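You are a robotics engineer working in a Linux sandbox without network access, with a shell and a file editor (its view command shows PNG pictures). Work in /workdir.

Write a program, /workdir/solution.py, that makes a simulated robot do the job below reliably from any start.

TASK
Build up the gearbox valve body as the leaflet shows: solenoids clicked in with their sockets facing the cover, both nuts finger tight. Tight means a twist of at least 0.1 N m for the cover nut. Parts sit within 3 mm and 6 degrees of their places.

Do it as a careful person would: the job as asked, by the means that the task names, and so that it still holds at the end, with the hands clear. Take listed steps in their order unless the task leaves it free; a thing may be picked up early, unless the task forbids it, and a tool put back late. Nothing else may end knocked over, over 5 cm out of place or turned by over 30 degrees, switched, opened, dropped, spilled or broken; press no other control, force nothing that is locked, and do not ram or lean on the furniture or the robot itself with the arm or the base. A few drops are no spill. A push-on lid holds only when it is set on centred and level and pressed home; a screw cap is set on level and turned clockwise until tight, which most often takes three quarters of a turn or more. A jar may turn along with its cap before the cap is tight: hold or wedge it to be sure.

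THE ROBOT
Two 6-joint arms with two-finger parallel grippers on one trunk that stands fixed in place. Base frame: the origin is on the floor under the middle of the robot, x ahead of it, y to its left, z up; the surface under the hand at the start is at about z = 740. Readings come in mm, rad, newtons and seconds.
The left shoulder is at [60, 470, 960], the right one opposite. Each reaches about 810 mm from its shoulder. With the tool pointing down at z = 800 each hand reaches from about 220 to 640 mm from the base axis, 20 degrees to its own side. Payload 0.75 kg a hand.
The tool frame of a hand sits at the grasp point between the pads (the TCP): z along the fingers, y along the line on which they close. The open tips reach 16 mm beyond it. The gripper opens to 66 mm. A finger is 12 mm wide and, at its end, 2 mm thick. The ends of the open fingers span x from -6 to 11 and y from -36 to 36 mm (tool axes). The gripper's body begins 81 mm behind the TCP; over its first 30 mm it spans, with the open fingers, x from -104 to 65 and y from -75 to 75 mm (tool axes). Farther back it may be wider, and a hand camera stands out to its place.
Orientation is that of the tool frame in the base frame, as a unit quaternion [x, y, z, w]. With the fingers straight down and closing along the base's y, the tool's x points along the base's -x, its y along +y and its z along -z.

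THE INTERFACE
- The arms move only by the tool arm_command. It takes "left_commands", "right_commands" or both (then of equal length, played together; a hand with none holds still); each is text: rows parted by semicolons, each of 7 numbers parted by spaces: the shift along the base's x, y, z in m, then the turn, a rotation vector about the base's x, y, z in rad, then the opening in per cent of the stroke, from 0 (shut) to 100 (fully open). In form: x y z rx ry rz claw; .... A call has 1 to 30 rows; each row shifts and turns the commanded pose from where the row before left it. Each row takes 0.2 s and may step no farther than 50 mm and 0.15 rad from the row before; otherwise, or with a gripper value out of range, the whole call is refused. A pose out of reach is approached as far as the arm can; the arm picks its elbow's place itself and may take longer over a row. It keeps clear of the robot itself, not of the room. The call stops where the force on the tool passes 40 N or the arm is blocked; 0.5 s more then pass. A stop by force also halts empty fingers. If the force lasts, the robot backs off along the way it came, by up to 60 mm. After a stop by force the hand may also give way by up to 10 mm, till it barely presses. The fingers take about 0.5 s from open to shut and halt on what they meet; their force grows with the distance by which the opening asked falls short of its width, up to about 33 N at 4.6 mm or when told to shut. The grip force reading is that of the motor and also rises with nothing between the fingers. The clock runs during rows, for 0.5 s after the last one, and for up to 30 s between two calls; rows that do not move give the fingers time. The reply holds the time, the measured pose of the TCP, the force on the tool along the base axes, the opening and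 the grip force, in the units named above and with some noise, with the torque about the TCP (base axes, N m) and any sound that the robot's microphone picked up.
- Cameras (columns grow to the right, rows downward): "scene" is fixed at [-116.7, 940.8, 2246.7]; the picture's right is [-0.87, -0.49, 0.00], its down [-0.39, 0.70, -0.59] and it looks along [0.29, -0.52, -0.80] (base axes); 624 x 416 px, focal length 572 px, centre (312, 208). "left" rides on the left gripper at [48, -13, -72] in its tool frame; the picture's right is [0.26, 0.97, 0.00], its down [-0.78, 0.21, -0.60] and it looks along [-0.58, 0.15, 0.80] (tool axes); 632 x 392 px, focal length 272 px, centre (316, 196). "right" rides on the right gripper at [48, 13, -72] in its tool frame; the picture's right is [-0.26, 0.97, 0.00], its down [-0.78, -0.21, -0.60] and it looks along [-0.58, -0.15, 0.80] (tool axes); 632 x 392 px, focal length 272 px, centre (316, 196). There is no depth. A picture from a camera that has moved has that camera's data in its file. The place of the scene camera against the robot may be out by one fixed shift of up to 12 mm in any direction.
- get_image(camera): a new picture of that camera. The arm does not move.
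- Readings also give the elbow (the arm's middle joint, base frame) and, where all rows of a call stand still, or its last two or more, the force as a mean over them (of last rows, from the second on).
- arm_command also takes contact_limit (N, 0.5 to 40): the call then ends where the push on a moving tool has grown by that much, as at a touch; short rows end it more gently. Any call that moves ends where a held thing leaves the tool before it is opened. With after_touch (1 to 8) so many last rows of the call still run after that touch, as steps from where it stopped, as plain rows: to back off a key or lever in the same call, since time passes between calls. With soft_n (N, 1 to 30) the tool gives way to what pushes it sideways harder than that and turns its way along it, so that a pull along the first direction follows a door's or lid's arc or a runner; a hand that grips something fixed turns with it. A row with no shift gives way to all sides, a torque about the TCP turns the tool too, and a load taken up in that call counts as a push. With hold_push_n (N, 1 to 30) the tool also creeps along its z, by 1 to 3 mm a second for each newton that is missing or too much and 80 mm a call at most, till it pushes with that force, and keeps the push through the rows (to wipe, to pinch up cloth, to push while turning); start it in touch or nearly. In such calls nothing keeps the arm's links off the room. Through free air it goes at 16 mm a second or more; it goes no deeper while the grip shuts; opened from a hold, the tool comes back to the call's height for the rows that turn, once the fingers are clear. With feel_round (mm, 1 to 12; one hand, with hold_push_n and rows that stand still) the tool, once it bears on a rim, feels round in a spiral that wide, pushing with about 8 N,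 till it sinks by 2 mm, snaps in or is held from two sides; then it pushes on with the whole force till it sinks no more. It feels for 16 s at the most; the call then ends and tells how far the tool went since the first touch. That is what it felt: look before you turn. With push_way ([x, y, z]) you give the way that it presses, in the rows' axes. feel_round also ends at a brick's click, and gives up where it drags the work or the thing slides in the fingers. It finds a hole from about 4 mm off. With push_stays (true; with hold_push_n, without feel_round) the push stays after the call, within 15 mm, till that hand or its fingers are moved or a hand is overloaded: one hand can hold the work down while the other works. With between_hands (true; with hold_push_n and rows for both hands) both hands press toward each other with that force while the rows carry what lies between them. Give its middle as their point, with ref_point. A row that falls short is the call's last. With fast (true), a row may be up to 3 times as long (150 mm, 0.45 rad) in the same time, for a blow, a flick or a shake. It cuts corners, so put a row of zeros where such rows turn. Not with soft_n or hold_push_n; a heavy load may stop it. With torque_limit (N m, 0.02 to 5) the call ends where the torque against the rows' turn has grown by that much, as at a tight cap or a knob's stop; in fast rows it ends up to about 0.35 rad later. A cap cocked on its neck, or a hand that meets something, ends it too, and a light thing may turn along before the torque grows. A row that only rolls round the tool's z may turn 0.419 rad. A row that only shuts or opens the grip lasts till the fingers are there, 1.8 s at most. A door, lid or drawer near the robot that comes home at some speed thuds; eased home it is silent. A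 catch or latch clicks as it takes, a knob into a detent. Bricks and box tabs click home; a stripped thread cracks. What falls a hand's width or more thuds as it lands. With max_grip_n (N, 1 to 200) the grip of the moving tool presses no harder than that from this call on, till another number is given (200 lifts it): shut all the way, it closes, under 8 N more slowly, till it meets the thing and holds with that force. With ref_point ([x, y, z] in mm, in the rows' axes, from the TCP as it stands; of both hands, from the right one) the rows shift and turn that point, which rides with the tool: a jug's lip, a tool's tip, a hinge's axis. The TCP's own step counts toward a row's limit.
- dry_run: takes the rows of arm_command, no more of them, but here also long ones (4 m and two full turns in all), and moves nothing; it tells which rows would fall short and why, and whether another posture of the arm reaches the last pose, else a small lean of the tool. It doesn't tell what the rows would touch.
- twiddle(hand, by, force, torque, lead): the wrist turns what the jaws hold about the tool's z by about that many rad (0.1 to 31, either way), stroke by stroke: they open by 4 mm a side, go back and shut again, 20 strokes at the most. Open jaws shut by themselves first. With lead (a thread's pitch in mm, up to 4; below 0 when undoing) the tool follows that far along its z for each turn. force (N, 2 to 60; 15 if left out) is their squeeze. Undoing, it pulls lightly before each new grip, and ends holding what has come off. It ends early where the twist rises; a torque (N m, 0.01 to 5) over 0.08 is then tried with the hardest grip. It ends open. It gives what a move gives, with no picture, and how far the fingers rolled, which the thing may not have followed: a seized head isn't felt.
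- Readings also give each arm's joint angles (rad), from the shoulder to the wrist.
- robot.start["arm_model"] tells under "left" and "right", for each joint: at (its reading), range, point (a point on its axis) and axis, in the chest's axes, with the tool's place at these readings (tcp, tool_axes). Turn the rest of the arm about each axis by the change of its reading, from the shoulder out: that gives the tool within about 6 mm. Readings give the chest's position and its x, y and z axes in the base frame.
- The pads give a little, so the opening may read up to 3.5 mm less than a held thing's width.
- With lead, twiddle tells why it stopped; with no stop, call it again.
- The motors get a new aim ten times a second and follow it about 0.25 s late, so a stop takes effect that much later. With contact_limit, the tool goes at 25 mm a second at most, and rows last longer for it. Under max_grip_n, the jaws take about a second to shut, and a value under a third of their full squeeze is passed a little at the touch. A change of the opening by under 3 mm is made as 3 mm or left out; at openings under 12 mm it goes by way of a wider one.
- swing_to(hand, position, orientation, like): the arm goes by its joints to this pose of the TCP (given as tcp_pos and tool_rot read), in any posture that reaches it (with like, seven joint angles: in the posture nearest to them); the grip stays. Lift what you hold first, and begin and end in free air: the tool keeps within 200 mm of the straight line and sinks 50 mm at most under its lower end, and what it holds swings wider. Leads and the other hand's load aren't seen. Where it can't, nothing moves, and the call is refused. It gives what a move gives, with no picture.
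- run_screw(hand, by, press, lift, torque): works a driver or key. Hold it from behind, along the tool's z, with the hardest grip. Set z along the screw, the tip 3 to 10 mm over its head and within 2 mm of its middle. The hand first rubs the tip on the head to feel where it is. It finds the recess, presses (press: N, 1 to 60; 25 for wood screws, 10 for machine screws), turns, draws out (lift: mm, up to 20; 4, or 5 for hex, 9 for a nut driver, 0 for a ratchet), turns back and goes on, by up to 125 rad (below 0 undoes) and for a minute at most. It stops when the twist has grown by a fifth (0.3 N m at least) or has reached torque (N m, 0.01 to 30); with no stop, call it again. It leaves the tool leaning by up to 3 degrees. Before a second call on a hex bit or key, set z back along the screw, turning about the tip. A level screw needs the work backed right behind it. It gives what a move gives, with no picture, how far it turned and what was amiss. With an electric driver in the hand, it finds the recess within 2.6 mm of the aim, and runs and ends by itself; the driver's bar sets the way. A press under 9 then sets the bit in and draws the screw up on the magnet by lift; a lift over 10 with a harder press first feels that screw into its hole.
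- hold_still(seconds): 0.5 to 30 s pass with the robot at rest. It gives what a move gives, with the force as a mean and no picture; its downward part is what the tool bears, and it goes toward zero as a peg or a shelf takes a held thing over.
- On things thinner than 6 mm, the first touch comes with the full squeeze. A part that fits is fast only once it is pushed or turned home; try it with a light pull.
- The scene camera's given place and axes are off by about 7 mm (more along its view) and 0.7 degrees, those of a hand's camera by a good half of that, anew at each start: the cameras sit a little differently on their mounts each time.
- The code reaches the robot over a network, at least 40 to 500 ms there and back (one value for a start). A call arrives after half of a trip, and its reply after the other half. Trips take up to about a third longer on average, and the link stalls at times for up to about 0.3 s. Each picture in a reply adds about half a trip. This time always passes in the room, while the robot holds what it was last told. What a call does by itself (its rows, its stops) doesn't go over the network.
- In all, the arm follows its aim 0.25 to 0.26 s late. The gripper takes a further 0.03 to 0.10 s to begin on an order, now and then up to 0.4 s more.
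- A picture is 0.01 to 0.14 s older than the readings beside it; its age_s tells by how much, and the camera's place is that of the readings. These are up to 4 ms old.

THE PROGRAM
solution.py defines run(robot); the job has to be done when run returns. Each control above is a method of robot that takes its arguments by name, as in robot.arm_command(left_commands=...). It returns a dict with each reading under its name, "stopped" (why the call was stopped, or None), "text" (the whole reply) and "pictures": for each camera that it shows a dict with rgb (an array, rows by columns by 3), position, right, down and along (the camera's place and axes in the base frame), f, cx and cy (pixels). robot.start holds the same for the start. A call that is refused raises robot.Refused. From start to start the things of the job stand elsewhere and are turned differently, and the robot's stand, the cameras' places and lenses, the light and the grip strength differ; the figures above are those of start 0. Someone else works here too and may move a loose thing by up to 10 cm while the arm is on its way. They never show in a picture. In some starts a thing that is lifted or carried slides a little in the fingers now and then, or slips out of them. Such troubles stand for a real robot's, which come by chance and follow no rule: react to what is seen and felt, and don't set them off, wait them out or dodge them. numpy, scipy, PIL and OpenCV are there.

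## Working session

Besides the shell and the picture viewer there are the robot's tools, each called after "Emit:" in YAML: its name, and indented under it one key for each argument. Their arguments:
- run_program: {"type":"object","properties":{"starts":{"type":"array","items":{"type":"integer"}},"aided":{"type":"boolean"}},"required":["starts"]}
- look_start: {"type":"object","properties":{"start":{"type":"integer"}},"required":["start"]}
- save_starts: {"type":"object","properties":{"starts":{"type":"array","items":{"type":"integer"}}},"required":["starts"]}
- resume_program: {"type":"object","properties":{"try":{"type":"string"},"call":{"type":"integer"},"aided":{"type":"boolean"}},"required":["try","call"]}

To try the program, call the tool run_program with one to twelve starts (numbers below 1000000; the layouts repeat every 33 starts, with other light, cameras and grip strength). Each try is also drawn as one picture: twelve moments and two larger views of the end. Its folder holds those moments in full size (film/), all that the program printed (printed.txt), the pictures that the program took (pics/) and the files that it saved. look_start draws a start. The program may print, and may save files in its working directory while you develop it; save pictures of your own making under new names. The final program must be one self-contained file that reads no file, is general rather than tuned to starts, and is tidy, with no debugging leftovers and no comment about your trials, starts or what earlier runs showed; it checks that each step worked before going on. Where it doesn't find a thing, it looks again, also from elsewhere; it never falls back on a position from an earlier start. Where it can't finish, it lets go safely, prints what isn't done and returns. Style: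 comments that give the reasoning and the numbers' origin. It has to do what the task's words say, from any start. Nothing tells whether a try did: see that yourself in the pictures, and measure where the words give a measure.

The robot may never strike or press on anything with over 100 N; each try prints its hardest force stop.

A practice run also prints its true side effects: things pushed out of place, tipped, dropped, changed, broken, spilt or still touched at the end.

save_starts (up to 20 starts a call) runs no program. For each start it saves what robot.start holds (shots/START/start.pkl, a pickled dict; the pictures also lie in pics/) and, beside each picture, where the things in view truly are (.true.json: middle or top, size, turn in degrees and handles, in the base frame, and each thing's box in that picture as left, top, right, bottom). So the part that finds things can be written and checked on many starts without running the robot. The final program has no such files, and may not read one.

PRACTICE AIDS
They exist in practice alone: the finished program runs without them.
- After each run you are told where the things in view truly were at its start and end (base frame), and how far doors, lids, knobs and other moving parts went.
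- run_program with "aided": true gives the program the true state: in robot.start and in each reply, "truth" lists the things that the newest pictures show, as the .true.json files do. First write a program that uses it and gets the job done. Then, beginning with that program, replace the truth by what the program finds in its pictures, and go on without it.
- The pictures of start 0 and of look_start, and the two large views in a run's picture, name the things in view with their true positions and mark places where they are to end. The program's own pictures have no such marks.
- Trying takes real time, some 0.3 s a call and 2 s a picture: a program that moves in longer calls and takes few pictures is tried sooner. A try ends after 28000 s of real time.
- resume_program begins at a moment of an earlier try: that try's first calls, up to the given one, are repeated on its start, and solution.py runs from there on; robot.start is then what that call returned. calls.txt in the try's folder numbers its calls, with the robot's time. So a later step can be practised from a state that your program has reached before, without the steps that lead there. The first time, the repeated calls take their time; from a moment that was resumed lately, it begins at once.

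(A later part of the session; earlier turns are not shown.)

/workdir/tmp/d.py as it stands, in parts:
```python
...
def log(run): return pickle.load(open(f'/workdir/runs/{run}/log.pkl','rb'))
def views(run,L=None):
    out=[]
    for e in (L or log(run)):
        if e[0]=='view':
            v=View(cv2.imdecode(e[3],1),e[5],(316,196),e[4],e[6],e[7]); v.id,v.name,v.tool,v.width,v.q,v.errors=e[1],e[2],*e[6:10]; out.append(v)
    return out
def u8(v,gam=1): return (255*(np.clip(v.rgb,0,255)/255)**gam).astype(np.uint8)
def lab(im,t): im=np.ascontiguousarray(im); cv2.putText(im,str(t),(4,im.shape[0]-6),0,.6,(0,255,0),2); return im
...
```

Emit:
run_program:
  starts: [1,2,3,4]

```text
start 1: the program ran to its end; ended at 1815 s after 912 calls; force stops 0; side effects: none; picture: runs/044_start1/film.png
truly, at the start (base frame, mm): accumulator piston middle [514.0, -132.0, 752.0], turned -68.0 degrees; coil spring middle [385.0, -164.0, 762.0], turned -61.0 degrees; accumulator piston middle [620.0, -99.0, 752.0], turned -56.0 degrees; coil spring middle [410.0, -208.0, 762.0], turned -61.0 degrees; accumulator piston middle [571.0, -254.0, 752.0], turned -73.0 degrees; coil spring middle [360.0, -120.0, 762.0], turned -61.0 degrees; oil screen middle [309.0, -132.0, 766.0], turned -61.0 degrees; oil screen middle [329.0, -167.0, 766.0], turned -61.0 degrees; feed pipe middle [362.0, -225.0, 772.0], turned -61.0 degrees; accumulator cover middle [636.0, 365.0, 755.0], turned -77.0 degrees; shift solenoid middle [412.0, 407.0, 781.0], turned -53.0 degrees; shift solenoid middle [442.0, 367.0, 781.0], turned -53.0 degrees; shift solenoid middle [472.0, 327.0, 781.0], turned -53.0 degrees; shift solenoid middle [361.0, 369.0, 781.0], turned -53.0 degrees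; shift solenoid middle [391.0, 329.0, 781.0], turned -53.0 degrees; shift solenoid middle [421.0, 289.0, 781.0], turned -53.0 degrees
truly, at the end (base frame, mm): accumulator piston middle [514.0, -132.0, 752.0], turned -68.0 degrees; coil spring middle [385.0, -164.0, 762.0], turned -61.0 degrees; accumulator piston middle [620.0, -99.0, 752.0], turned -56.0 degrees; coil spring middle [410.0, -208.0, 762.0], turned -61.0 degrees; accumulator piston middle [571.0, -254.0, 752.0], turned -73.0 degrees; coil spring middle [360.0, -120.0, 762.0], turned -61.0 degrees; oil screen middle [309.0, -132.0, 766.0], turned -61.0 degrees; oil screen middle [329.0, -167.0, 766.0], turned -61.0 degrees; feed pipe middle [362.0, -225.0, 772.0], turned -61.0 degrees; accumulator cover middle [636.0, 365.0, 755.0], turned -77.0 degrees; shift solenoid middle [412.0, 407.0, 781.0], turned -53.0 degrees; shift solenoid middle [442.0, 367.0, 781.0], turned -53.0 degrees; shift solenoid middle [472.0, 327.0, 781.0], turned -53.0 degrees; shift solenoid middle [353.0, 375.0, 788.0], turned -58.0 degrees; shift solenoid middle [391.0, 328.0, 781.0], turned -53.0 degrees; shift solenoid middle [421.0, 288.0, 781.0], turned -53.0 degrees
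solenoid orange none was found within reach

start 2: the program ran to its end; ended at 614 s after 358 calls; force stops 0; side effects: none; picture: runs/044_start2/film.png
truly, at the start (base frame, mm): accumulator piston middle [496.0, -208.0, 752.0], turned -97.0 degrees; coil spring middle [407.0, -168.0, 762.0], turned -68.0 degrees; accumulator piston middle [539.0, -104.0, 752.0], turned -70.0 degrees; coil spring middle [426.0, -214.0, 762.0], turned -68.0 degrees; accumulator piston middle [581.0, -313.0, 752.0], turned -85.0 degrees; coil spring middle [389.0, -121.0, 762.0], turned -68.0 degrees; oil screen middle [337.0, -125.0, 766.0], turned -68.0 degrees; oil screen middle [352.0, -163.0, 766.0], turned -68.0 degrees; feed pipe middle [376.0, -225.0, 772.0], turned -68.0 degrees; accumulator cover middle [696.0, 295.0, 755.0], turned -101.0 degrees; shift solenoid middle [518.0, 425.0, 781.0], turned -83.0 degrees; shift solenoid middle [524.0, 376.0, 781.0], turned -83.0 degrees; shift solenoid middle [530.0, 326.0, 781.0], turned -83.0 degrees; shift solenoid middle [455.0, 418.0, 781.0], turned -83.0 degrees; shift solenoid middle [460.0, 368.0, 781.0], turned -83.0 degrees; shift solenoid middle [466.0, 319.0, 781.0], turned -83.0 degrees
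truly, at the end (base frame, mm): accumulator piston middle [496.0, -208.0, 752.0], turned -97.0 degrees; coil spring middle [406.0, -169.0, 762.0], turned -68.0 degrees; accumulator piston middle [539.0, -104.0, 752.0], turned -70.0 degrees; coil spring middle [425.0, -215.0, 762.0], turned -68.0 degrees; accumulator piston middle [581.0, -313.0, 752.0], turned -85.0 degrees; coil spring middle [387.0, -122.0, 762.0], turned -68.0 degrees; oil screen middle [493.0, 0.0, 788.0], turned -121.0 degrees; oil screen middle [493.0, -35.0, 788.0], turned -1.0 degrees; feed pipe middle [376.0, -226.0, 772.0], turned -67.0 degrees; accumulator cover middle [696.0, 295.0, 755.0], turned -101.0 degrees; shift solenoid middle [512.0, 428.0, 781.0], turned -82.0 degrees; shift solenoid middle [537.0, 185.0, 803.0], turned -90.0 degrees; shift solenoid middle [537.0, 59.0, 803.0], turned -93.0 degrees; shift solenoid middle [537.0, -25.0, 803.0], turned -89.0 degrees; shift solenoid middle [456.0, 368.0, 781.0], turned -81.0 degrees; shift solenoid middle [464.0, 319.0, 781.0], turned -81.0 degrees
solenoid orange ok
solenoid green ok
solenoid blue ok
screen black ok
screen black ok

start 3: the program ran to its end; ended at 730 s after 492 calls; force stops 0; side effects: none; picture: runs/044_start3/film.png
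truly, at the start (base frame, mm): accumulator piston middle [646.0, -98.0, 752.0], turned -65.0 degrees; coil spring middle [396.0, -149.0, 762.0], turned -68.0 degrees; accumulator piston middle [556.0, -108.0, 752.0], turned -91.0 degrees; coil spring middle [415.0, -196.0, 762.0], turned -68.0 degrees; accumulator piston middle [501.0, -317.0, 752.0], turned -82.0 degrees; coil spring middle [377.0, -103.0, 762.0], turned -68.0 degrees; oil screen middle [325.0, -108.0, 766.0], turned -68.0 degrees; oil screen middle [340.0, -145.0, 766.0], turned -68.0 degrees; feed pipe middle [365.0, -207.0, 772.0], turned -68.0 degrees; accumulator cover middle [617.0, 391.0, 755.0], turned -97.0 degrees; shift solenoid middle [525.0, 393.0, 781.0], turned -127.0 degrees; shift solenoid middle [494.0, 354.0, 781.0], turned -127.0 degrees; shift solenoid middle [464.0, 314.0, 781.0], turned -127.0 degrees; shift solenoid middle [474.0, 432.0, 781.0], turned -127.0 degrees; shift solenoid middle [443.0, 393.0, 781.0], turned -127.0 degrees; shift solenoid middle [413.0, 353.0, 781.0], turned -127.0 degrees
truly, at the end (base frame, mm): accumulator piston middle [646.0, -98.0, 752.0], turned -65.0 degrees; coil spring middle [394.0, -151.0, 762.0], turned -67.0 degrees; accumulator piston middle [556.0, -108.0, 752.0], turned -91.0 degrees; coil spring middle [414.0, -196.0, 762.0], turned -67.0 degrees; accumulator piston middle [501.0, -317.0, 752.0], turned -82.0 degrees; coil spring middle [374.0, -105.0, 762.0], turned -67.0 degrees; oil screen middle [493.0, 0.0, 788.0], turned -143.0 degrees; oil screen middle [493.0, -35.0, 788.0], turned -121.0 degrees; feed pipe middle [365.0, -209.0, 772.0], turned -67.0 degrees; accumulator cover middle [617.0, 391.0, 755.0], turned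 -97.0 degrees; shift solenoid middle [524.0, 394.0, 781.0], turned -127.0 degrees; shift solenoid middle [537.0, 185.0, 803.0], turned -90.0 degrees; shift solenoid middle [537.0, 59.0, 803.0], turned -90.0 degrees; shift solenoid middle [537.0, -25.0, 803.0], turned -90.0 degrees; shift solenoid middle [443.0, 393.0, 781.0], turned -127.0 degrees; shift solenoid middle [413.0, 353.0, 781.0], turned -127.0 degrees
solenoid orange ok
solenoid green ok
solenoid blue ok
screen black ok
screen black ok

start 4: the program ran to its end; ended at 2012 s after 1194 calls; force stops 0; side effects: none; picture: runs/044_start4/film.png
truly, at the start (base frame, mm): accumulator piston middle [568.0, -94.0, 752.0], turned -61.0 degrees; coil spring middle [405.0, -158.0, 762.0], turned -113.0 degrees; accumulator piston middle [511.0, -208.0, 752.0], turned -98.0 degrees; coil spring middle [385.0, -204.0, 762.0], turned -113.0 degrees; accumulator piston middle [634.0, -309.0, 752.0], turned -73.0 degrees; coil spring middle [424.0, -112.0, 762.0], turned -113.0 degrees; oil screen middle [384.0, -78.0, 766.0], turned -113.0 degrees; oil screen middle [368.0, -115.0, 766.0], turned -113.0 degrees; feed pipe middle [342.0, -177.0, 772.0], turned -113.0 degrees; accumulator cover middle [647.0, 368.0, 755.0], turned -69.0 degrees; shift solenoid middle [473.0, 425.0, 781.0], turned -90.0 degrees; shift solenoid middle [473.0, 375.0, 781.0], turned -90.0 degrees; shift solenoid middle [473.0, 325.0, 781.0], turned -90.0 degrees; shift solenoid middle [409.0, 424.0, 781.0], turned -90.0 degrees; shift solenoid middle [409.0, 374.0, 781.0], turned -90.0 degrees; shift solenoid middle [409.0, 324.0, 781.0], turned -90.0 degrees
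truly, at the end (base frame, mm): coil spring middle [405.0, -158.0, 762.0], turned -113.0 degrees; accumulator piston middle [511.0, -208.0, 752.0], turned -98.0 degrees; coil spring middle [386.0, -204.0, 762.0], turned -113.0 degrees; accumulator piston middle [634.0, -309.0, 752.0], turned -73.0 degrees; coil spring middle [424.0, -111.0, 762.0], turned -113.0 degrees; oil screen middle [493.0, 0.0, 788.0], turned -100.0 degrees; oil screen middle [363.0, -115.0, 771.0], turned -112.0 degrees; feed pipe middle [343.0, -177.0, 772.0], turned -113.0 degrees; accumulator cover middle [647.0, 368.0, 755.0], turned -69.0 degrees; shift solenoid middle [549.0, 388.0, 753.0], turned 163.0 degrees; shift solenoid middle [537.0, 185.0, 803.0], turned -90.0 degrees; shift solenoid middle [537.0, 59.0, 803.0], turned -90.0 degrees; shift solenoid middle [537.0, -25.0, 803.0], turned -90.0 degrees; shift solenoid middle [406.0, 374.0, 781.0], turned -88.0 degrees; shift solenoid middle [408.0, 324.0, 781.0], turned -88.0 degrees; cover nut middle [508.0, -123.0, 746.0], turned -89.0 degrees
solenoid orange ok
solenoid green ok
solenoid blue ok
screen black ok
screen black none was found within reach
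```

```bash
cd /workdir/runs; for s in 1 2 3 4; do echo "=== $s"; grep -E "^(FUMBLE|ASTRAY|solenoid|screen|FAILED)|leaning|  pick |width|misfit|^search.*\)\] [01]$" 044_start$s/notes.txt | cut -c1-150 | awk 'NR>2' | uniq | head -64; done
```

```text
=== 1
search right [('nut', 'bra', 0, 3.42, True), ('nut', 'bra', 0, 2.88, True), ('pis', 'gre', 0, 2.75, True), ('spr', 'whi', 0, 2.66, True), ('pis', 'gre
solenoid orange left  [  49.9 -105. ] [-15.  45.   0.   0.] 7.84 0.0 0.0 call 72  
  pick 74 68 0.84 0.84 [-0.78 -0.29  0.25 -0.15  0.13 -0.25]
    width 26.4 [-0.33 -0.02 -0.75 -0.08 -0.24  0.41]
FUMBLE solenoid out 257.48 [14.42 -3.2   0.  ] [ 1.6  1.9 -0.4]
ASTRAY fumbled
    misfit 84 27 0.19 [0.03 0.06 0.08] [  6.58  -1.14  39.68  -1.9   -1.83 -13.2 ] 0.34
    leaning 86 20 False
    misfit 88 10 0.13 [0.11 0.06 0.09] [ 0.07  0.22 12.42  0.19 -0.43  1.89] 0.44
    leaning 90 67.0 [ -4.03 -12.92  14.9   12.3   -2.66  -1.67]
solenoid orange left stop [-129.86  290.82] [-5.  0.  0.  0.] 0.55 0.0 0.0 call 90  
  pick 92 51 0.61 0.61 [-0.51 -3.47 -0.17  2.03 -0.66  2.69]
  pick 92 47 0.59 0.56 [-0.13 -2.67 -1.04  3.52 -0.5   3.64]
  pick 92 56 0.67 0.6 [ 0.03 -1.85 -1.72  0.72 -0.26  3.83]
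    width 26.6 [-0.28 -0.88 -0.95 -0.09 -0.32  0.02]
solenoid orange left  [  49.9 -105. ] [-5. 50.  0.  0.] 9.74 0.0 0.0 call 151  
  pick 153 26 0.33 0.25 [-1.6  -0.15  0.14 -0.    0.02 -1.76]
  pick 153 23 0.21 0.06 [ 7.05 11.75  2.9   0.04 -0.01  2.91]
  pick 153 28 0.23 0.02 [16.24 24.17  0.02 -0.01  0.05 -0.87]
ASTRAY it is no longer where it was
    misfit 155 34 0.31 [0.07 0.09 0.13] [-1.16  3.03 40.39 -3.79 -1.68 15.17] 0.24
    leaning 157 20 False
    misfit 159 20 0.47 [0.39 0.13 0.13] [-0.4   0.52  1.07 -0.22  0.43 -5.7 ] 0.4
    leaning 161 20 False
search left [('sol', 'ora', 1, 0.29, -114, 294, -52, 27, False), ('sol', 'ora', 2, 0.27, -110, 288, -52, 36, False), ('sol', 'ora', 1, 0.2, -124, 295,
search left [('sol', 'ora', 1, 0.45, -135, 289, -34, 30, False), ('sol', 'ora', 1, 0.35, -107, 280, -52, 26, False), ('sol', 'ora', 2, 0.3, -121, 282,
search left [('sol', 'ora', 1, 0.45, -135, 289, -34, 30, False), ('sol', 'ora', 1, 0.35, -107, 280, -52, 26, False), ('sol', 'ora', 1, 0.31, -106, 306
search left [('sol', 'ora', 1, 0.47, -106, 306, -52, 27, False), ('sol', 'ora', 1, 0.45, -135, 289, -34, 30, False), ('sol', 'ora', 1, 0.35, -107, 280
search left [('sol', 'ora', 1, 0.59, -120, 290, -52, 28, False), ('sol', 'ora', 2, 0.58, -117, 284, -52, 35, False), ('sol', 'ora', 1, 0.57, -135, 289
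solenoid orange left stop [-165.    0.] [25. 60. 25. 90. 24.  1.] 23.59 0.0 0.0 call 209  turnover
  pick 212 36 0.26 0.11 [-8.82  1.16  1.41 -0.    0.01 -9.1 ]
  pick 212 39 0.28 0.03 [-2.04  2.21 -1.05 -0.01  0.01 -5.21]
  pick 212 57 0.42 0.39 [-18.12  -1.86   1.19   0.01  -0.02  -1.74]
  pick 212 56 0.41 0.3 [-13.1   -8.68   1.42  -0.01  -0.     6.23]
  pick 212 53 0.4 0.33 [-18.75  -1.24   1.29  -0.01   0.02   5.49]
  pick 212 62 0.47 0.32 [-14.78  -9.7    0.16  -0.02  -0.01   7.34]
ASTRAY it is no longer where it was
search left [('sol', 'ora', 1, 0.6, -122, 295, -52, 28, False), ('sol', 'ora', 2, 0.2, -111, 289, -52, 35, False)] 1
search left [('sol', 'ora', 1, 0.6, -122, 295, -52, 28, False), ('sol', 'ora', 2, 0.29, -124, 282, -34, 35, False), ('sol', 'ora', 2, 0.28, -102, 275,
search left [('sol', 'ora', 1, 0.6, -122, 295, -52, 28, False), ('sol', 'ora', 0, 0.44, -151, 295, -22, -146, False), ('sol', 'ora', 2, 0.29, -124, 28
search left [('sol', 'ora', 1, 0.82, -122, 295, -52, 28, False), ('sol', 'ora', 0, 0.44, -151, 295, -22, -146, False), ('sol', 'ora', 2, 0.36, -111, 2
search left [('sol', 'ora', 1, 0.82, -122, 295, -52, 28, False), ('sol', 'ora', 2, 0.47, -138, 287, -22, 34, False), ('sol', 'ora', 2, 0.46, -131, 300
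search left [('sol', 'ora', 1, 0.82, -122, 295, -52, 28, False), ('sol', 'ora', 0, 0.58, -151, 295, -22, -146, True), ('sol', 'ora', 2, 0.47, -138, 28
solenoid orange left  [  49.9 -105. ] [-15.  40.   0.   0.] 8.64 0.0 0.0 call 285  
  pick 288 12 0.12 0.0 [ -3.22  -4.33   1.01  -0.02   0.01 -20.14]
  pick 288 13 0.13 -0.03 [ -3.26  -5.06   0.53   0.01  -0.   -19.98]
  pick 288 23 0.22 0.02 [  3.66 -14.65  -0.09  -0.03  -0.03  14.38]
ASTRAY it is no longer where it was
    misfit 291 23 0.15 [0.03 0.06 0.06] [-0.42  2.01 50.55  5.56 -3.59 12.51] 0.35
    leaning 293 20 False
    misfit 296 21 0.21 [0.06 0.08 0.07] [  0.62   0.2   24.94  -1.2    0.87 -17.96] 0.4
    leaning 299 20 False
search left [('sol', 'ora', 1, 0.48, -131, 293, -52, 29, False), ('sol', 'ora', 2, 0.33, -109, 288, -52, 35, False), ('sol', 'ora', 1, 0.21, -112, 294
search left [('sol', 'ora', 2, 0.55, -124, 275, -34, 39, False), ('sol', 'ora', 1, 0.48, -131, 293, -52, 29, False), ('sol', 'ora', 1, 0.44, -116, 288
search left [('sol', 'ora', 1, 0.59, -112, 306, -52, 26, False), ('sol', 'ora', 2, 0.55, -124, 275, -34, 39, False), ('sol', 'ora', 1, 0.48, -131, 293
search left [('sol', 'ora', 1, 0.68, -131, 293, -52, 29, False), ('sol', 'ora', 1, 0.59, -112, 306, -52, 26, False), ('sol', 'ora', 2, 0.55, -124, 275
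search left [('sol', 'ora', 1, 0.78, -112, 306, -52, 26, False), ('sol', 'ora', 1, 0.68, -131, 293, -52, 29, False), ('sol', 'ora', 2, 0.55, -124, 275
search right [('sol', 'ora', 1, 0.78, -112, 306, -52, 26, False), ('sol', 'ora', 1, 0.68, -131, 293, -52, 29, False), ('sol', 'ora', 2, 0.55, -124, 27
search left [('sol', 'ora', 1, 0.28, -111, 306, -52, 27, False)] 1
search left [('sol', 'ora', 2, 0.32, -117, 284, -52, 35, False), ('sol', 'ora', 1, 0.28, -111, 306, -52, 27, False), ('sol', 'ora', 1, 0.22, -133, 289
search left [('sol', 'ora', 2, 0.32, -117, 284, -52, 35, False), ('sol', 'ora', 1, 0.28, -111, 306, -52, 27, False), ('sol', 'ora', 2, 0.28, -139, 291
search left [('sol', 'ora', 1, 0.55, -115, 308, -52, 26, False), ('sol', 'ora', 2, 0.32, -117, 284, -52, 35, False), ('sol', 'ora', 2, 0.28, -139, 291
search right [('sol', 'ora', 1, 0.55, -115, 308, -52, 26, False), ('sol', 'ora', 2, 0.32, -117, 284, -52, 35, False), ('sol', 'ora', 2, 0.28, -139, 29
search left [('sol', 'ora', 2, 0.32, -131, 301, -34, 41, False), ('sol', 'ora', 2, 0.24, -139, 291, -22, 40, False), ('sol', 'ora', 2, 0.23, -128, 312
=== 2
solenoid orange left stop [49.9 63. ] [-5. 10.  0.  0.] 14.05 0.0 0.0 call 60  
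  pick 62 79 0.81 0.81 [-0.93 -0.07  1.72 -0.02  0.08 -1.22]
    width 26.6 [-0.46 -0.19  0.03 -0.07 -0.2   0.19]
FUMBLE solenoid out 55.02 [-14.86  10.4    0.  ] [-7.5 -0.7  3.5]
ASTRAY fumbled
    misfit 73 20 0.19 [0.03 0.04 0.07] [ 1.08 -0.8  15.21  0.33  2.8   1.39] 3.66
    leaning 75 20 False
    misfit 77 77 0.79 [0.78 0.79 0.61] [ 0.13  0.19  1.16 -0.5   1.25  0.78] 0.57
solenoid orange left stop [49.9 63. ] [ 5. 10.  0.  0.] 14.06 0.0 0.0 call 77  
  pick 79 74 0.76 0.76 [-0.01 -0.24 -0.65 -0.05  0.01 -0.3 ]
    width 26.6 [-0.17  0.73 -0.49 -0.08  0.13 -0.04]
solenoid orange left  [  49.9 -105. ] [-10.  45.   0.   0.] 9.53 0.0 0.0 call 99  
  pick 101 80 0.91 0.91 [-0.28  0.32 -0.73  0.01  0.11 -0.36]
    width 26.4 [ 0.5  -0.14  0.5  -0.25 -0.25 -0.17]
solenoid green left  [ 49.9 -21. ] [-15.  20.   0.   0.] 3.32 0.0 0.0 call 126  
  pick 128 77 0.75 0.75 [ 0.77  0.3   0.75 -0.03 -0.   -0.23]
    width 26.4 [-1.07  0.24 -0.77  0.12  0.13  0.17]
FUMBLE solenoid in 152.5 [ -7.17 -13.76   0.  ] [ 19.8 -18.   -8.3]
ASTRAY fumbled
    misfit 148 78 0.74 [0.29 0.33 0.74] [-5.94  5.13 15.41 -4.   -3.11 -0.28] 0.41
solenoid green left  [ 49.9 -21. ] [-10.  25.   0.   0.] 2.0 0.0 0.0 call 148  
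  pick 150 43 0.38 0.38 [ 0.55 -0.41 -0.92 -0.02 -0.1  -0.99]
  pick 150 43 0.38 0.35 [ 0.64 -0.43 -1.   -0.03 -0.09 -0.96]
  pick 150 53 0.45 0.38 [-0.3  -0.19 -0.11  0.   -0.11 -1.54]
ASTRAY it is no longer where it was
    misfit 152 77 0.78 [0.24 0.25 0.78] [-5.81  5.26 14.66 -4.15 -3.56  0.03] 0.38
solenoid green left  [ 49.9 -21. ] [ 0. 30.  0.  0.] 2.81 0.0 0.0 call 152  
  pick 154 56 0.52 0.52 [-1.2  -1.64  1.61 -0.05 -0.09 -0.02]
  pick 154 57 0.53 0.5 [-1.31 -1.65  1.69 -0.06 -0.09 -0.02]
  pick 154 55 0.49 0.42 [ 1.45 -1.62 -0.39 -0.04 -0.02 -0.8 ]
    width 26.9 [ 0.54 -1.03  0.69 -0.62 -0.14  0.22]
solenoid blue left  [ 49.9 105. ] [-5.  5.  0.  0.] 0.14 0.0 0.0 call 174  
  pick 176 65 0.73 0.73 [ 0.09 -0.61  2.55 -0.01  0.06 -1.03]
    width 26.6 [ 0.86  0.25  0.47  0.08 -0.13 -0.15]
FUMBLE solenoid out 195.22 [  6.21 -22.81   0.  ] [ 8.6  1.  -3.6]
ASTRAY fumbled
    misfit 187 11 0.11 [0.02 0.04 0.04] [-0.01  2.32 20.92  0.69  0.8   5.32] 5.15
    leaning 189 20 False
    misfit 191 21 0.26 [0.1  0.17 0.26] [-12.8   -0.42  13.78  -0.55   0.99  -0.53] 1.17
    leaning 193 40.0 [-16.99  -0.16  10.77  -0.8  -17.01   2.39]
solenoid blue left stop [ 29.06 345.25] [5. 0. 0. 0.] 0.62 0.0 0.0 call 193  
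  pick 195 45 0.7 0.7 [-4.08 -1.39  0.77  1.21 -3.01  1.16]
    width 27.1 [ 2.97  1.7   0.65 -0.01 -0.22  0.03]
solenoid blue left  [ 49.9 105. ] [-10.   5.   0.   0.] 0.21 0.0 0.0 call 224  
  pick 226 67 0.75 0.75 [-4.27  2.45  1.42 -0.04  0.05  1.01]
    width 26.6 [ 1.35 -0.75 -0.35 -0.26 -0.21 -0.01]
screen black right  [  0.8 -80. ] [ 0. 20.  0.  0.] 2.01 105.0 45.0 call 260  
  pick 263 39 0.89 0.89 [ 0.84 -0.47 -0.35  0.02  0.01  0.07]
    width 12.5 [ 0.39 -0.34  0.73  0.18  0.05 -0.22]
FUMBLE screen in 244.43 [19.54 -9.35  0.  ] [ 9.6 10.5 -6.6]
ASTRAY fumbled
    misfit 280 32 0.86 [0.84 0.86 0.25] [-0.33  0.33 -0.19  0.16 -0.1   1.73] 0.98
screen black right  [  0.8 -80. ] [ 0. 20.  0.  0.] 2.01 105.0 45.0 call 280 resume 
    misfit 281 31 0.84 [0.84] [-0.21  0.26 -0.21  0.01  0.06  0.1 ] 0.82
screen black right  [   0.8 -115. ] [ 0. 15.  0.  0.] 1.1 105.0 45.0 call 281  
  pick 283 36 0.86 0.86 [-0.54 -1.01  0.42  0.01 -0.    0.  ]
    width 12.5 [-0.31  0.33  0.69  0.05 -0.07 -0.08]
FUMBLE screen out 12.51 [-4.63 20.86  0.  ] [-4.  -3.9  1.2]
ASTRAY fumbled
    misfit 292 10 0.42 [0.16 0.17 0.07] [ -0.13  -0.63 -10.74  -0.24   0.23  -1.02] 1.51
    leaning 294 20 False
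    misfit 296 12 0.29 [0.21 0.27 0.29] [ 2.18 -4.47  3.57  0.18 -0.14 -1.47] 2.63
    leaning 298 48.0 [10.71  3.15  1.6  -5.89 19.84 -3.22]
screen black right stop [-139.82 -244.2 ] [0. 0. 0. 0.] 0.0 45.0 45.0 call 298  
=== 3
search right [('nut', 'bra', 0, 3.54, True), ('spr', 'whi', 0, 2.85, True), ('nut', 'bra', 0, 2.74, True), ('pis', 'gre', 0, 2.7, True), ('pis', 'gre'
solenoid orange left  [  49.9 -105. ] [-15.  40.   0.   0.] 7.08 0.0 0.0 call 72  
  pick 74 74 0.83 0.83 [-1.61  1.   -1.26 -0.02  0.22 -3.5 ]
    width 26.4 [ 0.48 -0.12  0.59  0.13 -0.03  0.07]
FUMBLE solenoid out 303.12 [15.3   9.98 -0.  ] [-3.2 -0.2 -0.7]
ASTRAY fumbled
    misfit 86 43 0.26 [0.08 0.07 0.14] [  6.51  -0.86  42.05  -4.1   -2.19 -24.73] 0.35
    leaning 88 20 False
    misfit 91 44 0.43 [0.29 0.43 0.1 ] [ 0.19 -0.76 17.93 -5.04 -2.88  2.68] 0.35
    leaning 93 106.0 [  9.66 -15.99  15.17  16.02   9.99   0.6 ]
solenoid orange left stop [-17.99 350.44] [5. 0. 0. 0.] 0.11 0.0 0.0 call 93  
  pick 95 73 0.75 0.75 [ 2.04 -0.27 -2.43 -0.43  0.93  0.74]
    width 26.4 [ 0.41 -0.39 -0.25 -0.29  0.22 -0.06]
solenoid orange left  [  49.9 -105. ] [-10.  50.   0.   0.] 8.51 0.0 0.0 call 126  
  pick 128 73 0.84 0.84 [ 0.9   1.48  0.03  0.01  0.09 -1.04]
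    width 26.4 [-0.13  0.11  0.09 -0.08  0.12 -0.01]
solenoid green left  [ 49.9 -21. ] [-15.  20.   0.   0.] 3.68 0.0 0.0 call 168  
  pick 170 90 0.87 0.87 [-0.05  0.46 -0.51 -0.07  0.12 -2.23]
    width 26.4 [ 0.5  -0.44  0.46  0.02 -0.12 -0.18]
FUMBLE solenoid in 197.14 [  4.49 -14.56  -0.  ] [11.6 -9.4 -6.7]
ASTRAY fumbled
    misfit 192 59 0.6 [0.34 0.35 0.6 ] [-11.88  -2.    19.76   0.27  -4.65   0.69] 0.38
solenoid green left  [ 49.9 -21. ] [-10.  20.   0.   0.] 1.67 0.0 0.0 call 192  
  pick 194 62 0.49 0.49 [ 2.14 -0.7  -1.43 -0.   -0.01  0.12]
  pick 194 64 0.5 0.47 [ 0.07 -0.89  0.52 -0.03 -0.01  0.71]
  pick 194 55 0.44 0.37 [ 0.24 -0.83  0.35 -0.03 -0.01 -1.03]
    width 26.8 [ 0.63  0.35  0.53 -0.1  -0.08 -0.18]
solenoid blue left  [ 49.9 105. ] [0. 0. 0. 0.] 0.1 0.0 0.0 call 231  
  pick 233 61 0.7 0.7 [-1.17  1.4  -0.01 -0.02  0.06 -0.87]
    width 26.4 [ 1.06  0.31  0.05  0.13 -0.03  0.04]
FUMBLE solenoid in 113.49 [-14.69  -6.38   0.  ] [ 5.6 -3.3 -3.1]
ASTRAY fumbled
    misfit 278 21 0.3 [0.14 0.22 0.3 ] [ -8.99   9.37  20.96   1.65  -3.51 -14.05] 1.16
    leaning 280 82.0 [ -8.65  16.85  17.04 -16.51  -6.48   0.86]
solenoid blue left  [ 49.9 105. ] [-5.  0.  0.  0.] 0.04 0.0 0.0 call 280  
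  pick 282 71 0.81 0.81 [-0.78 -0.7  -0.4   2.32 -0.48 -1.66]
    width 26.4 [-0.76 -0.58 -0.85 -0.04  0.   -0.23]
screen black left  [  0.8 -80. ] [ 0. 20.  0.  0.] 1.01 -60.0 -45.0 call 333  
  pick 335 41 0.87 0.87 [ 1.77 -1.6   0.74 -0.01  0.   -0.1 ]
    width 12.4 [ 0.44 -0.05 -1.04  0.04 -0.18 -0.22]
FUMBLE screen in 93.09 [-17.4   -0.94   0.  ] [ 5.5 -5.2 -2.2]
ASTRAY fumbled
    misfit 359 9 0.35 [0.3  0.2  0.12] [-0.33  0.02 -6.73 -0.07  0.03 -0.1 ] 1.04
    leaning 361 20 False
    misfit 363 11 0.3 [0.24 0.06 0.12] [ -0.34   0.8  -15.43   0.49   0.3   -0.01] 1.34
    leaning 365 20 False
search left [('scr', 'bla', 0, 1.57, -150, -227, -34, 0, False), ('scr', 'bla', 0, 1.09, -146, -228, -52, 0, False), ('scr', 'bla', 0, 0.53, -161, -22
search left [('scr', 'bla', 0, 2.88, -150, -227, -34, 0, False), ('scr', 'bla', 0, 1.89, -146, -228, -52, 0, False), ('scr', 'bla', 0, 1.32, -164, -22
screen black right  [  0.8 -80. ] [ 0. 25.  0.  0.] 2.29 105.0 45.0 call 379  
  pick 382 9 0.13 0.0 [-1.1  -0.15  0.04 -0.01  0.04  1.52]
  pick 382 28 0.41 0.13 [12.44 -1.06  1.05 -0.03 -0.01 -4.14]
  pick 382 27 0.39 0.09 [12.64 -1.12  0.85 -0.01 -0.02 -5.32]
ASTRAY it is no longer where it was
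    misfit 384 25 0.42 [0.19 0.16 0.42] [-4.09  8.64 19.87 -1.7  -4.94 -6.31] 1.57
    leaning 386 52.0 [ -1.43  13.41  15.28 -21.58  -3.4   -6.98]
screen black left  [  0.8 -80. ] [ 0. 20.  0.  0.] 1.63 45.0 -45.0 call 386  
  pick 389 51 0.82 0.82 [ 0.03 -2.18  2.42  1.03  0.1   0.13]
    width 12.4 [ 0.59  0.05  1.45  0.05  0.04 -0.03]
    misfit 420 35 0.9 [0.9] [ 0.15  0.13  0.15  0.14 -0.3   0.04] 0.63
screen black right  [   0.8 -115. ] [ 0. 15.  0.  0.] 1.19 0.0 45.0 call 420  
  pick 423 38 0.88 0.88 [-0.4   0.23  0.25  0.01 -0.01 -0.03]
    width 12.4 [ 0.16 -0.46  0.43  0.11  0.03  0.12]
FUMBLE screen out 114.94 [-19.57  -9.1    0.  ] [-2.2 -3.4  0.5]
ASTRAY fumbled
=== 4
solenoid orange left stop [49.9 63. ] [-10.  10.   0.   0.] 15.14 0.0 0.0 call 60  
  pick 62 63 0.65 0.65 [-0.17  0.9   1.44 -0.   -0.   -1.27]
  pick 62 63 0.65 0.62 [-0.17  0.9   1.44 -0.   -0.   -1.27]
  pick 62 63 0.65 0.58 [-0.18  0.9   1.45 -0.   -0.   -1.25]
    width 26.5 [-0.37  0.16  0.2  -0.1  -0.11  0.31]
FUMBLE solenoid out 310.13 [12.89 10.87 -0.  ] [-2.6  0.6 -2.2]
ASTRAY fumbled
    misfit 72 25 0.22 [0.03 0.05 0.09] [-0.43 -4.91 18.06  4.15  1.39  2.03] 4.91
    leaning 74 20 False
    misfit 76 30 0.25 [0.07 0.14 0.25] [ 3.38 -7.6  21.19 -0.86 -1.69 15.61] 1.03
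    leaning 78 97.0 [  9.23 -13.99  12.69  14.21  10.71  -0.73]
solenoid orange left stop [-80.08 343.84] [20.  0.  0.  0.] 5.76 0.0 0.0 call 78  
  pick 80 48 0.66 0.66 [ 0.69 -1.71 -0.26 -0.16 -1.5   1.95]
  pick 80 46 0.66 0.63 [ 0.57 -3.57  0.98  3.11 -0.35  1.05]
  pick 80 47 0.67 0.6 [ 0.58 -3.5   0.85  2.87 -0.55  0.76]
    width 26.7 [-0.33  0.14  0.24  0.14  0.02 -0.09]
solenoid orange left stop [49.9 63. ] [ 0. 10.  0.  0.] 15.23 0.0 0.0 call 103  
  pick 105 67 0.71 0.71 [-0.82 -0.45  0.24 -0.   -0.06 -1.92]
    width 26.7 [ 0.37  0.07  0.33  0.21 -0.13  0.06]
solenoid orange left  [  49.9 -105. ] [-10.  45.   0.   0.] 10.23 0.0 0.0 call 125  
  pick 127 75 0.88 0.88 [ 0.2   0.44 -1.1   0.02  0.13  0.15]
    width 26.5 [ 0.15  0.4  -0.19  0.21 -0.12  0.09]
solenoid green left  [ 49.9 -21. ] [-15.  20.   0.   0.] 5.16 0.0 0.0 call 156  
  pick 158 76 0.75 0.75 [ 0.4   0.21  0.43 -0.01  0.07 -0.68]
    width 26.5 [ 0.68 -0.48  0.67 -0.21 -0.09  0.15]
FUMBLE solenoid in 120.35 [-20.43 -11.96  -0.  ] [ 6.  -4.9 -3.5]
ASTRAY fumbled
    misfit 180 25 0.25 [0.09 0.1  0.07] [-0.25  0.39  8.6   3.2  -0.21 -4.67] 1.07
    leaning 182 20 False
    misfit 184 13 0.12 [0.03 0.05 0.05] [ 0.41 -0.03 13.06  0.24  1.5   1.35] 2.4
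    leaning 186 20 False
search left [('sol', 'gre', 1, 0.56, 31, 6, 0, 116, True)] 0
solenoid green left stop [-80.08 343.84] [ 30.   -60.04 149.81] 5.34 0.0 107.0 call 194  turnover
  pick 196 97 0.73 0.73 [ 0.37  0.9  -0.65 -0.13 -0.07  0.3 ]
  pick 196 91 0.65 0.57 [ 8.83  5.26 -0.6  -0.1  -0.07  0.3 ]
    width 37.3 [-1.15 -0.42 -0.27  0.08  0.26 -0.25]
solenoid green left  [ 49.9 -21. ] [-10.  25.   0.   0.] 4.37 0.0 0.0 call 226  
  pick 230 80 0.81 0.81 [ 1.31  0.69 -1.54  0.11  0.02  7.15]
    width 26.5 [-0.18 -0.19  0.7  -0.2  -0.09  0.27]
solenoid blue left  [ 49.9 105. ] [-5.  5.  0.  0.] 0.14 0.0 0.0 call 253  
  pick 255 65 0.71 0.71 [-0.21  0.38  2.19 -0.04  0.03 -1.29]
    width 26.7 [-0.05 -0.61 -0.23 -0.14  0.06  0.06]
FUMBLE solenoid out 207.93 [ 11.16 -21.06   0.  ] [ 5.9  0.8 -4.3]
ASTRAY fumbled
    misfit 267 21 0.18 [0.03 0.03 0.07] [-1.08  1.24 23.48 -2.01  1.77 -6.45] 5.86
    leaning 269 20 False
    misfit 271 14 0.16 [0.11 0.14 0.12] [-0.57  0.01 -3.29  0.1  -1.36  1.17] 3.01
    leaning 273 53.0 [-18.05  -7.35  11.45   7.39 -17.56   2.09]
solenoid blue left stop [-16.3  344.96] [5. 0. 0. 0.] 0.46 0.0 0.0 call 273  
  pick 275 49 0.74 0.74 [-5.39 -3.1   3.25  2.63 -3.81  2.13]
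    width 26.7 [ 0.21 -0.81  0.12 -0.11  0.02  0.3 ]
solenoid blue left  [ 49.9 105. ] [-5.  5.  0.  0.] 0.15 0.0 0.0 call 364  
  pick 366 70 0.77 0.77 [-3.55  2.13  2.6  -0.03 -0.02  0.6 ]
    width 26.5 [-0.4   0.82  0.4   0.23 -0.09  0.25]
screen black left  [  0.8 -80. ] [ 0. 25.  0.  0.] 1.58 -60.0 -45.0 call 392  
  pick 394 40 0.89 0.89 [ 1.18  0.84 -0.94 -0.01  0.   -0.11]
    width 12.4 [-0.89  1.1  -1.89  0.33  0.18  0.02]
FUMBLE screen out 223.97 [ 14.97 -15.52   0.  ] [-2.8  6.5  0.1]
ASTRAY fumbled
    misfit 412 10 0.42 [0.24 0.23 0.07] [ -0.41   0.16 -12.3    0.11   0.09   0.01] 0.89
    leaning 414 20 False
    misfit 416 7 0.15 [0.11 0.13 0.15] [-0.45  4.61  6.27  0.5  -0.27 -1.72] 4.68
    leaning 418 39.38 [ -6.25 -11.38  -2.02  22.5   -7.56  -8.72]
screen black right stop [-107.97 -157.82] [0. 0. 0. 0.] 1.8 60.0 45.0 call 418  
```

```bash
cd /workdir/runs; grep -E "^(FUMBLE|ASTRAY|screen|FAILED)|leaning|  pick |width|misfit" 044_start4/notes.txt | cut -c1-130 | sed -n '/leaning 418/,$p' | head -34; grep -E "^(FUMBLE|ASTRAY|screen|FAILED)|leaning|  pick |width|misfit" 044_start3/notes.txt | cut -c1-130 | tail -14; cd ../tmp; cat > l3.py <<'EOF'
from d import *
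ims=[]
for run,ids in (('044_start1',(153,161)),('044_start3',(361,386))):
    for v in views(run,[e for e in log(run) if e[0]=='view' and e[1] in ids]): ims.append(lab(u8(v,.8),v.id))
cv2.imwrite('a.png',np.vstack([np.hstack(ims[i:i+2]) for i in range(0,len(ims),2)])[...,::-1])
EOF
python3 l3.py
```

```text
    leaning 418 39.38 [ -6.25 -11.38  -2.02  22.5   -7.56  -8.72]
screen black right stop [-107.97 -157.82] [0. 0. 0. 0.] 1.8 60.0 45.0 call 418  
  pick 421 35 0.81 0.81 [ -2.33   4.63   3.43  -9.48   0.89 -12.28]
    width 12.4 [ 0.06 -0.15  0.38  0.2  -0.01  0.09]
screen black left  [  0.8 -80. ] [ 0. 25.  0.  0.] 1.62 -45.0 -45.0 call 490  
  pick 493 43 0.96 0.96 [-0.24 -0.11 -0.33 -0.   -0.02 -0.02]
    width 12.4 [ 0.1  -0.83  0.77 -0.27 -0.09 -0.26]
    misfit 516 34 0.87 [0.87] [-0.02  0.05 -1.31 -0.05 -0.33 -0.03] 0.55
screen black right  [   0.8 -115. ] [ 0. 15.  0.  0.] 0.95 15.0 45.0 call 516  
  pick 519 40 0.89 0.89 [ 0.29  0.27  0.21 -0.02 -0.01 -0.05]
    width 12.4 [ 0.46  0.25 -0.52  0.11 -0.2   0.05]
FUMBLE screen out 178.61 [ -0.53 -21.8    0.  ] [-0.3  0.   0.8]
ASTRAY fumbled
    misfit 528 12 0.55 [0.22 0.19 0.09] [ -0.56  -0.23 -14.15  -0.09   0.17  -0.  ] 1.03
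    leaning 530 20 False
    misfit 532 25 0.62 [0.38 0.46 0.62] [-10.56   1.12   1.6   -0.75  -0.93  -8.67] 2.7
screen black right  [   0.8 -115. ] [ 0. 15.  0.  0.] 0.99 90.0 45.0 call 532  
  pick 534 13 0.3 0.0 [ 0.51 -0.12  0.28  0.   -0.    0.08]
  pick 534 18 0.41 -0.03 [ 0.41  0.77 -0.2   0.01  0.    0.05]
  pick 534 17 0.39 -0.07 [ 0.46  0.76 -0.19  0.01  0.    0.07]
ASTRAY it is no longer where it was
    misfit 536 10 0.42 [0.22 0.18 0.12] [ -0.25  -0.5  -11.3   -0.13   0.08   0.03] 1.05
    leaning 538 20 False
    misfit 540 19 0.44 [0.43 0.44 0.43] [0.   0.12 0.29 0.91 0.13 3.71] 1.17
    leaning 542 20 False
screen black right  [   0.8 -115. ] [ 0. 15.  0.  0.] 0.99 90.0 45.0 call 558  
  pick 560 16 0.24 0.0 [ 1.18  8.51  1.57  0.    0.03 -3.42]
  pick 560 23 0.33 0.26 [ 0.78 10.07  0.25  0.02  0.04  0.03]
  pick 560 20 0.29 0.2 [0.89 9.83 0.15 0.01 0.04 0.77]
ASTRAY it is no longer where it was
    misfit 562 8 0.33 [0.2 0.2 0.1] [ -0.27  -0.46 -11.7   -0.09   0.09   0.02] 1.11
    leaning 564 20 False
screen black left stop [-165.  120.] [-25.   270.   -25.    90.01   0.     0.  ] 25.86 0.0 0.0 call 580  turnover
  pick 584 12 0.18 0.0 [-1.34  7.21  0.45  0.01  0.   13.54]
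  pick 423 38 0.88 0.88 [-0.4   0.23  0.25  0.01 -0.01 -0.03]
    width 12.4 [ 0.16 -0.46  0.43  0.11  0.03  0.12]
FUMBLE screen out 114.94 [-19.57  -9.1    0.  ] [-2.2 -3.4  0.5]
ASTRAY fumbled
    misfit 432 9 0.38 [0.16 0.   0.1 ] [ -0.08  -0.77 -11.34  -0.12   0.07  -0.06] 1.2
    leaning 434 20 False
    misfit 436 11 0.31 [0.31 0.1  0.26] [ -1.01  -0.37 -14.63  -0.04   0.64  -0.13] 1.47
    leaning 438 20 False
screen black right  [   0.8 -115. ] [ 0. 15.  0.  0.] 1.19 105.0 45.0 call 462  
  pick 464 20 0.47 0.47 [-0.93  1.15  0.8   0.01 -0.03 -2.49]
  pick 464 18 0.42 -0.03 [ 0.88 -5.6  -0.19  0.   -0.05 -6.52]
  pick 464 20 0.53 0.14 [  3.6  -16.16  -0.6   -0.01   0.01  -2.2 ]
    width 12.4 [-0.08 -1.05 -0.86 -0.01 -0.17  0.14]
    misfit 489 35 0.9 [0.9] [ 0.04  0.1  -0.95  0.03 -0.34  0.07] 0.5
```

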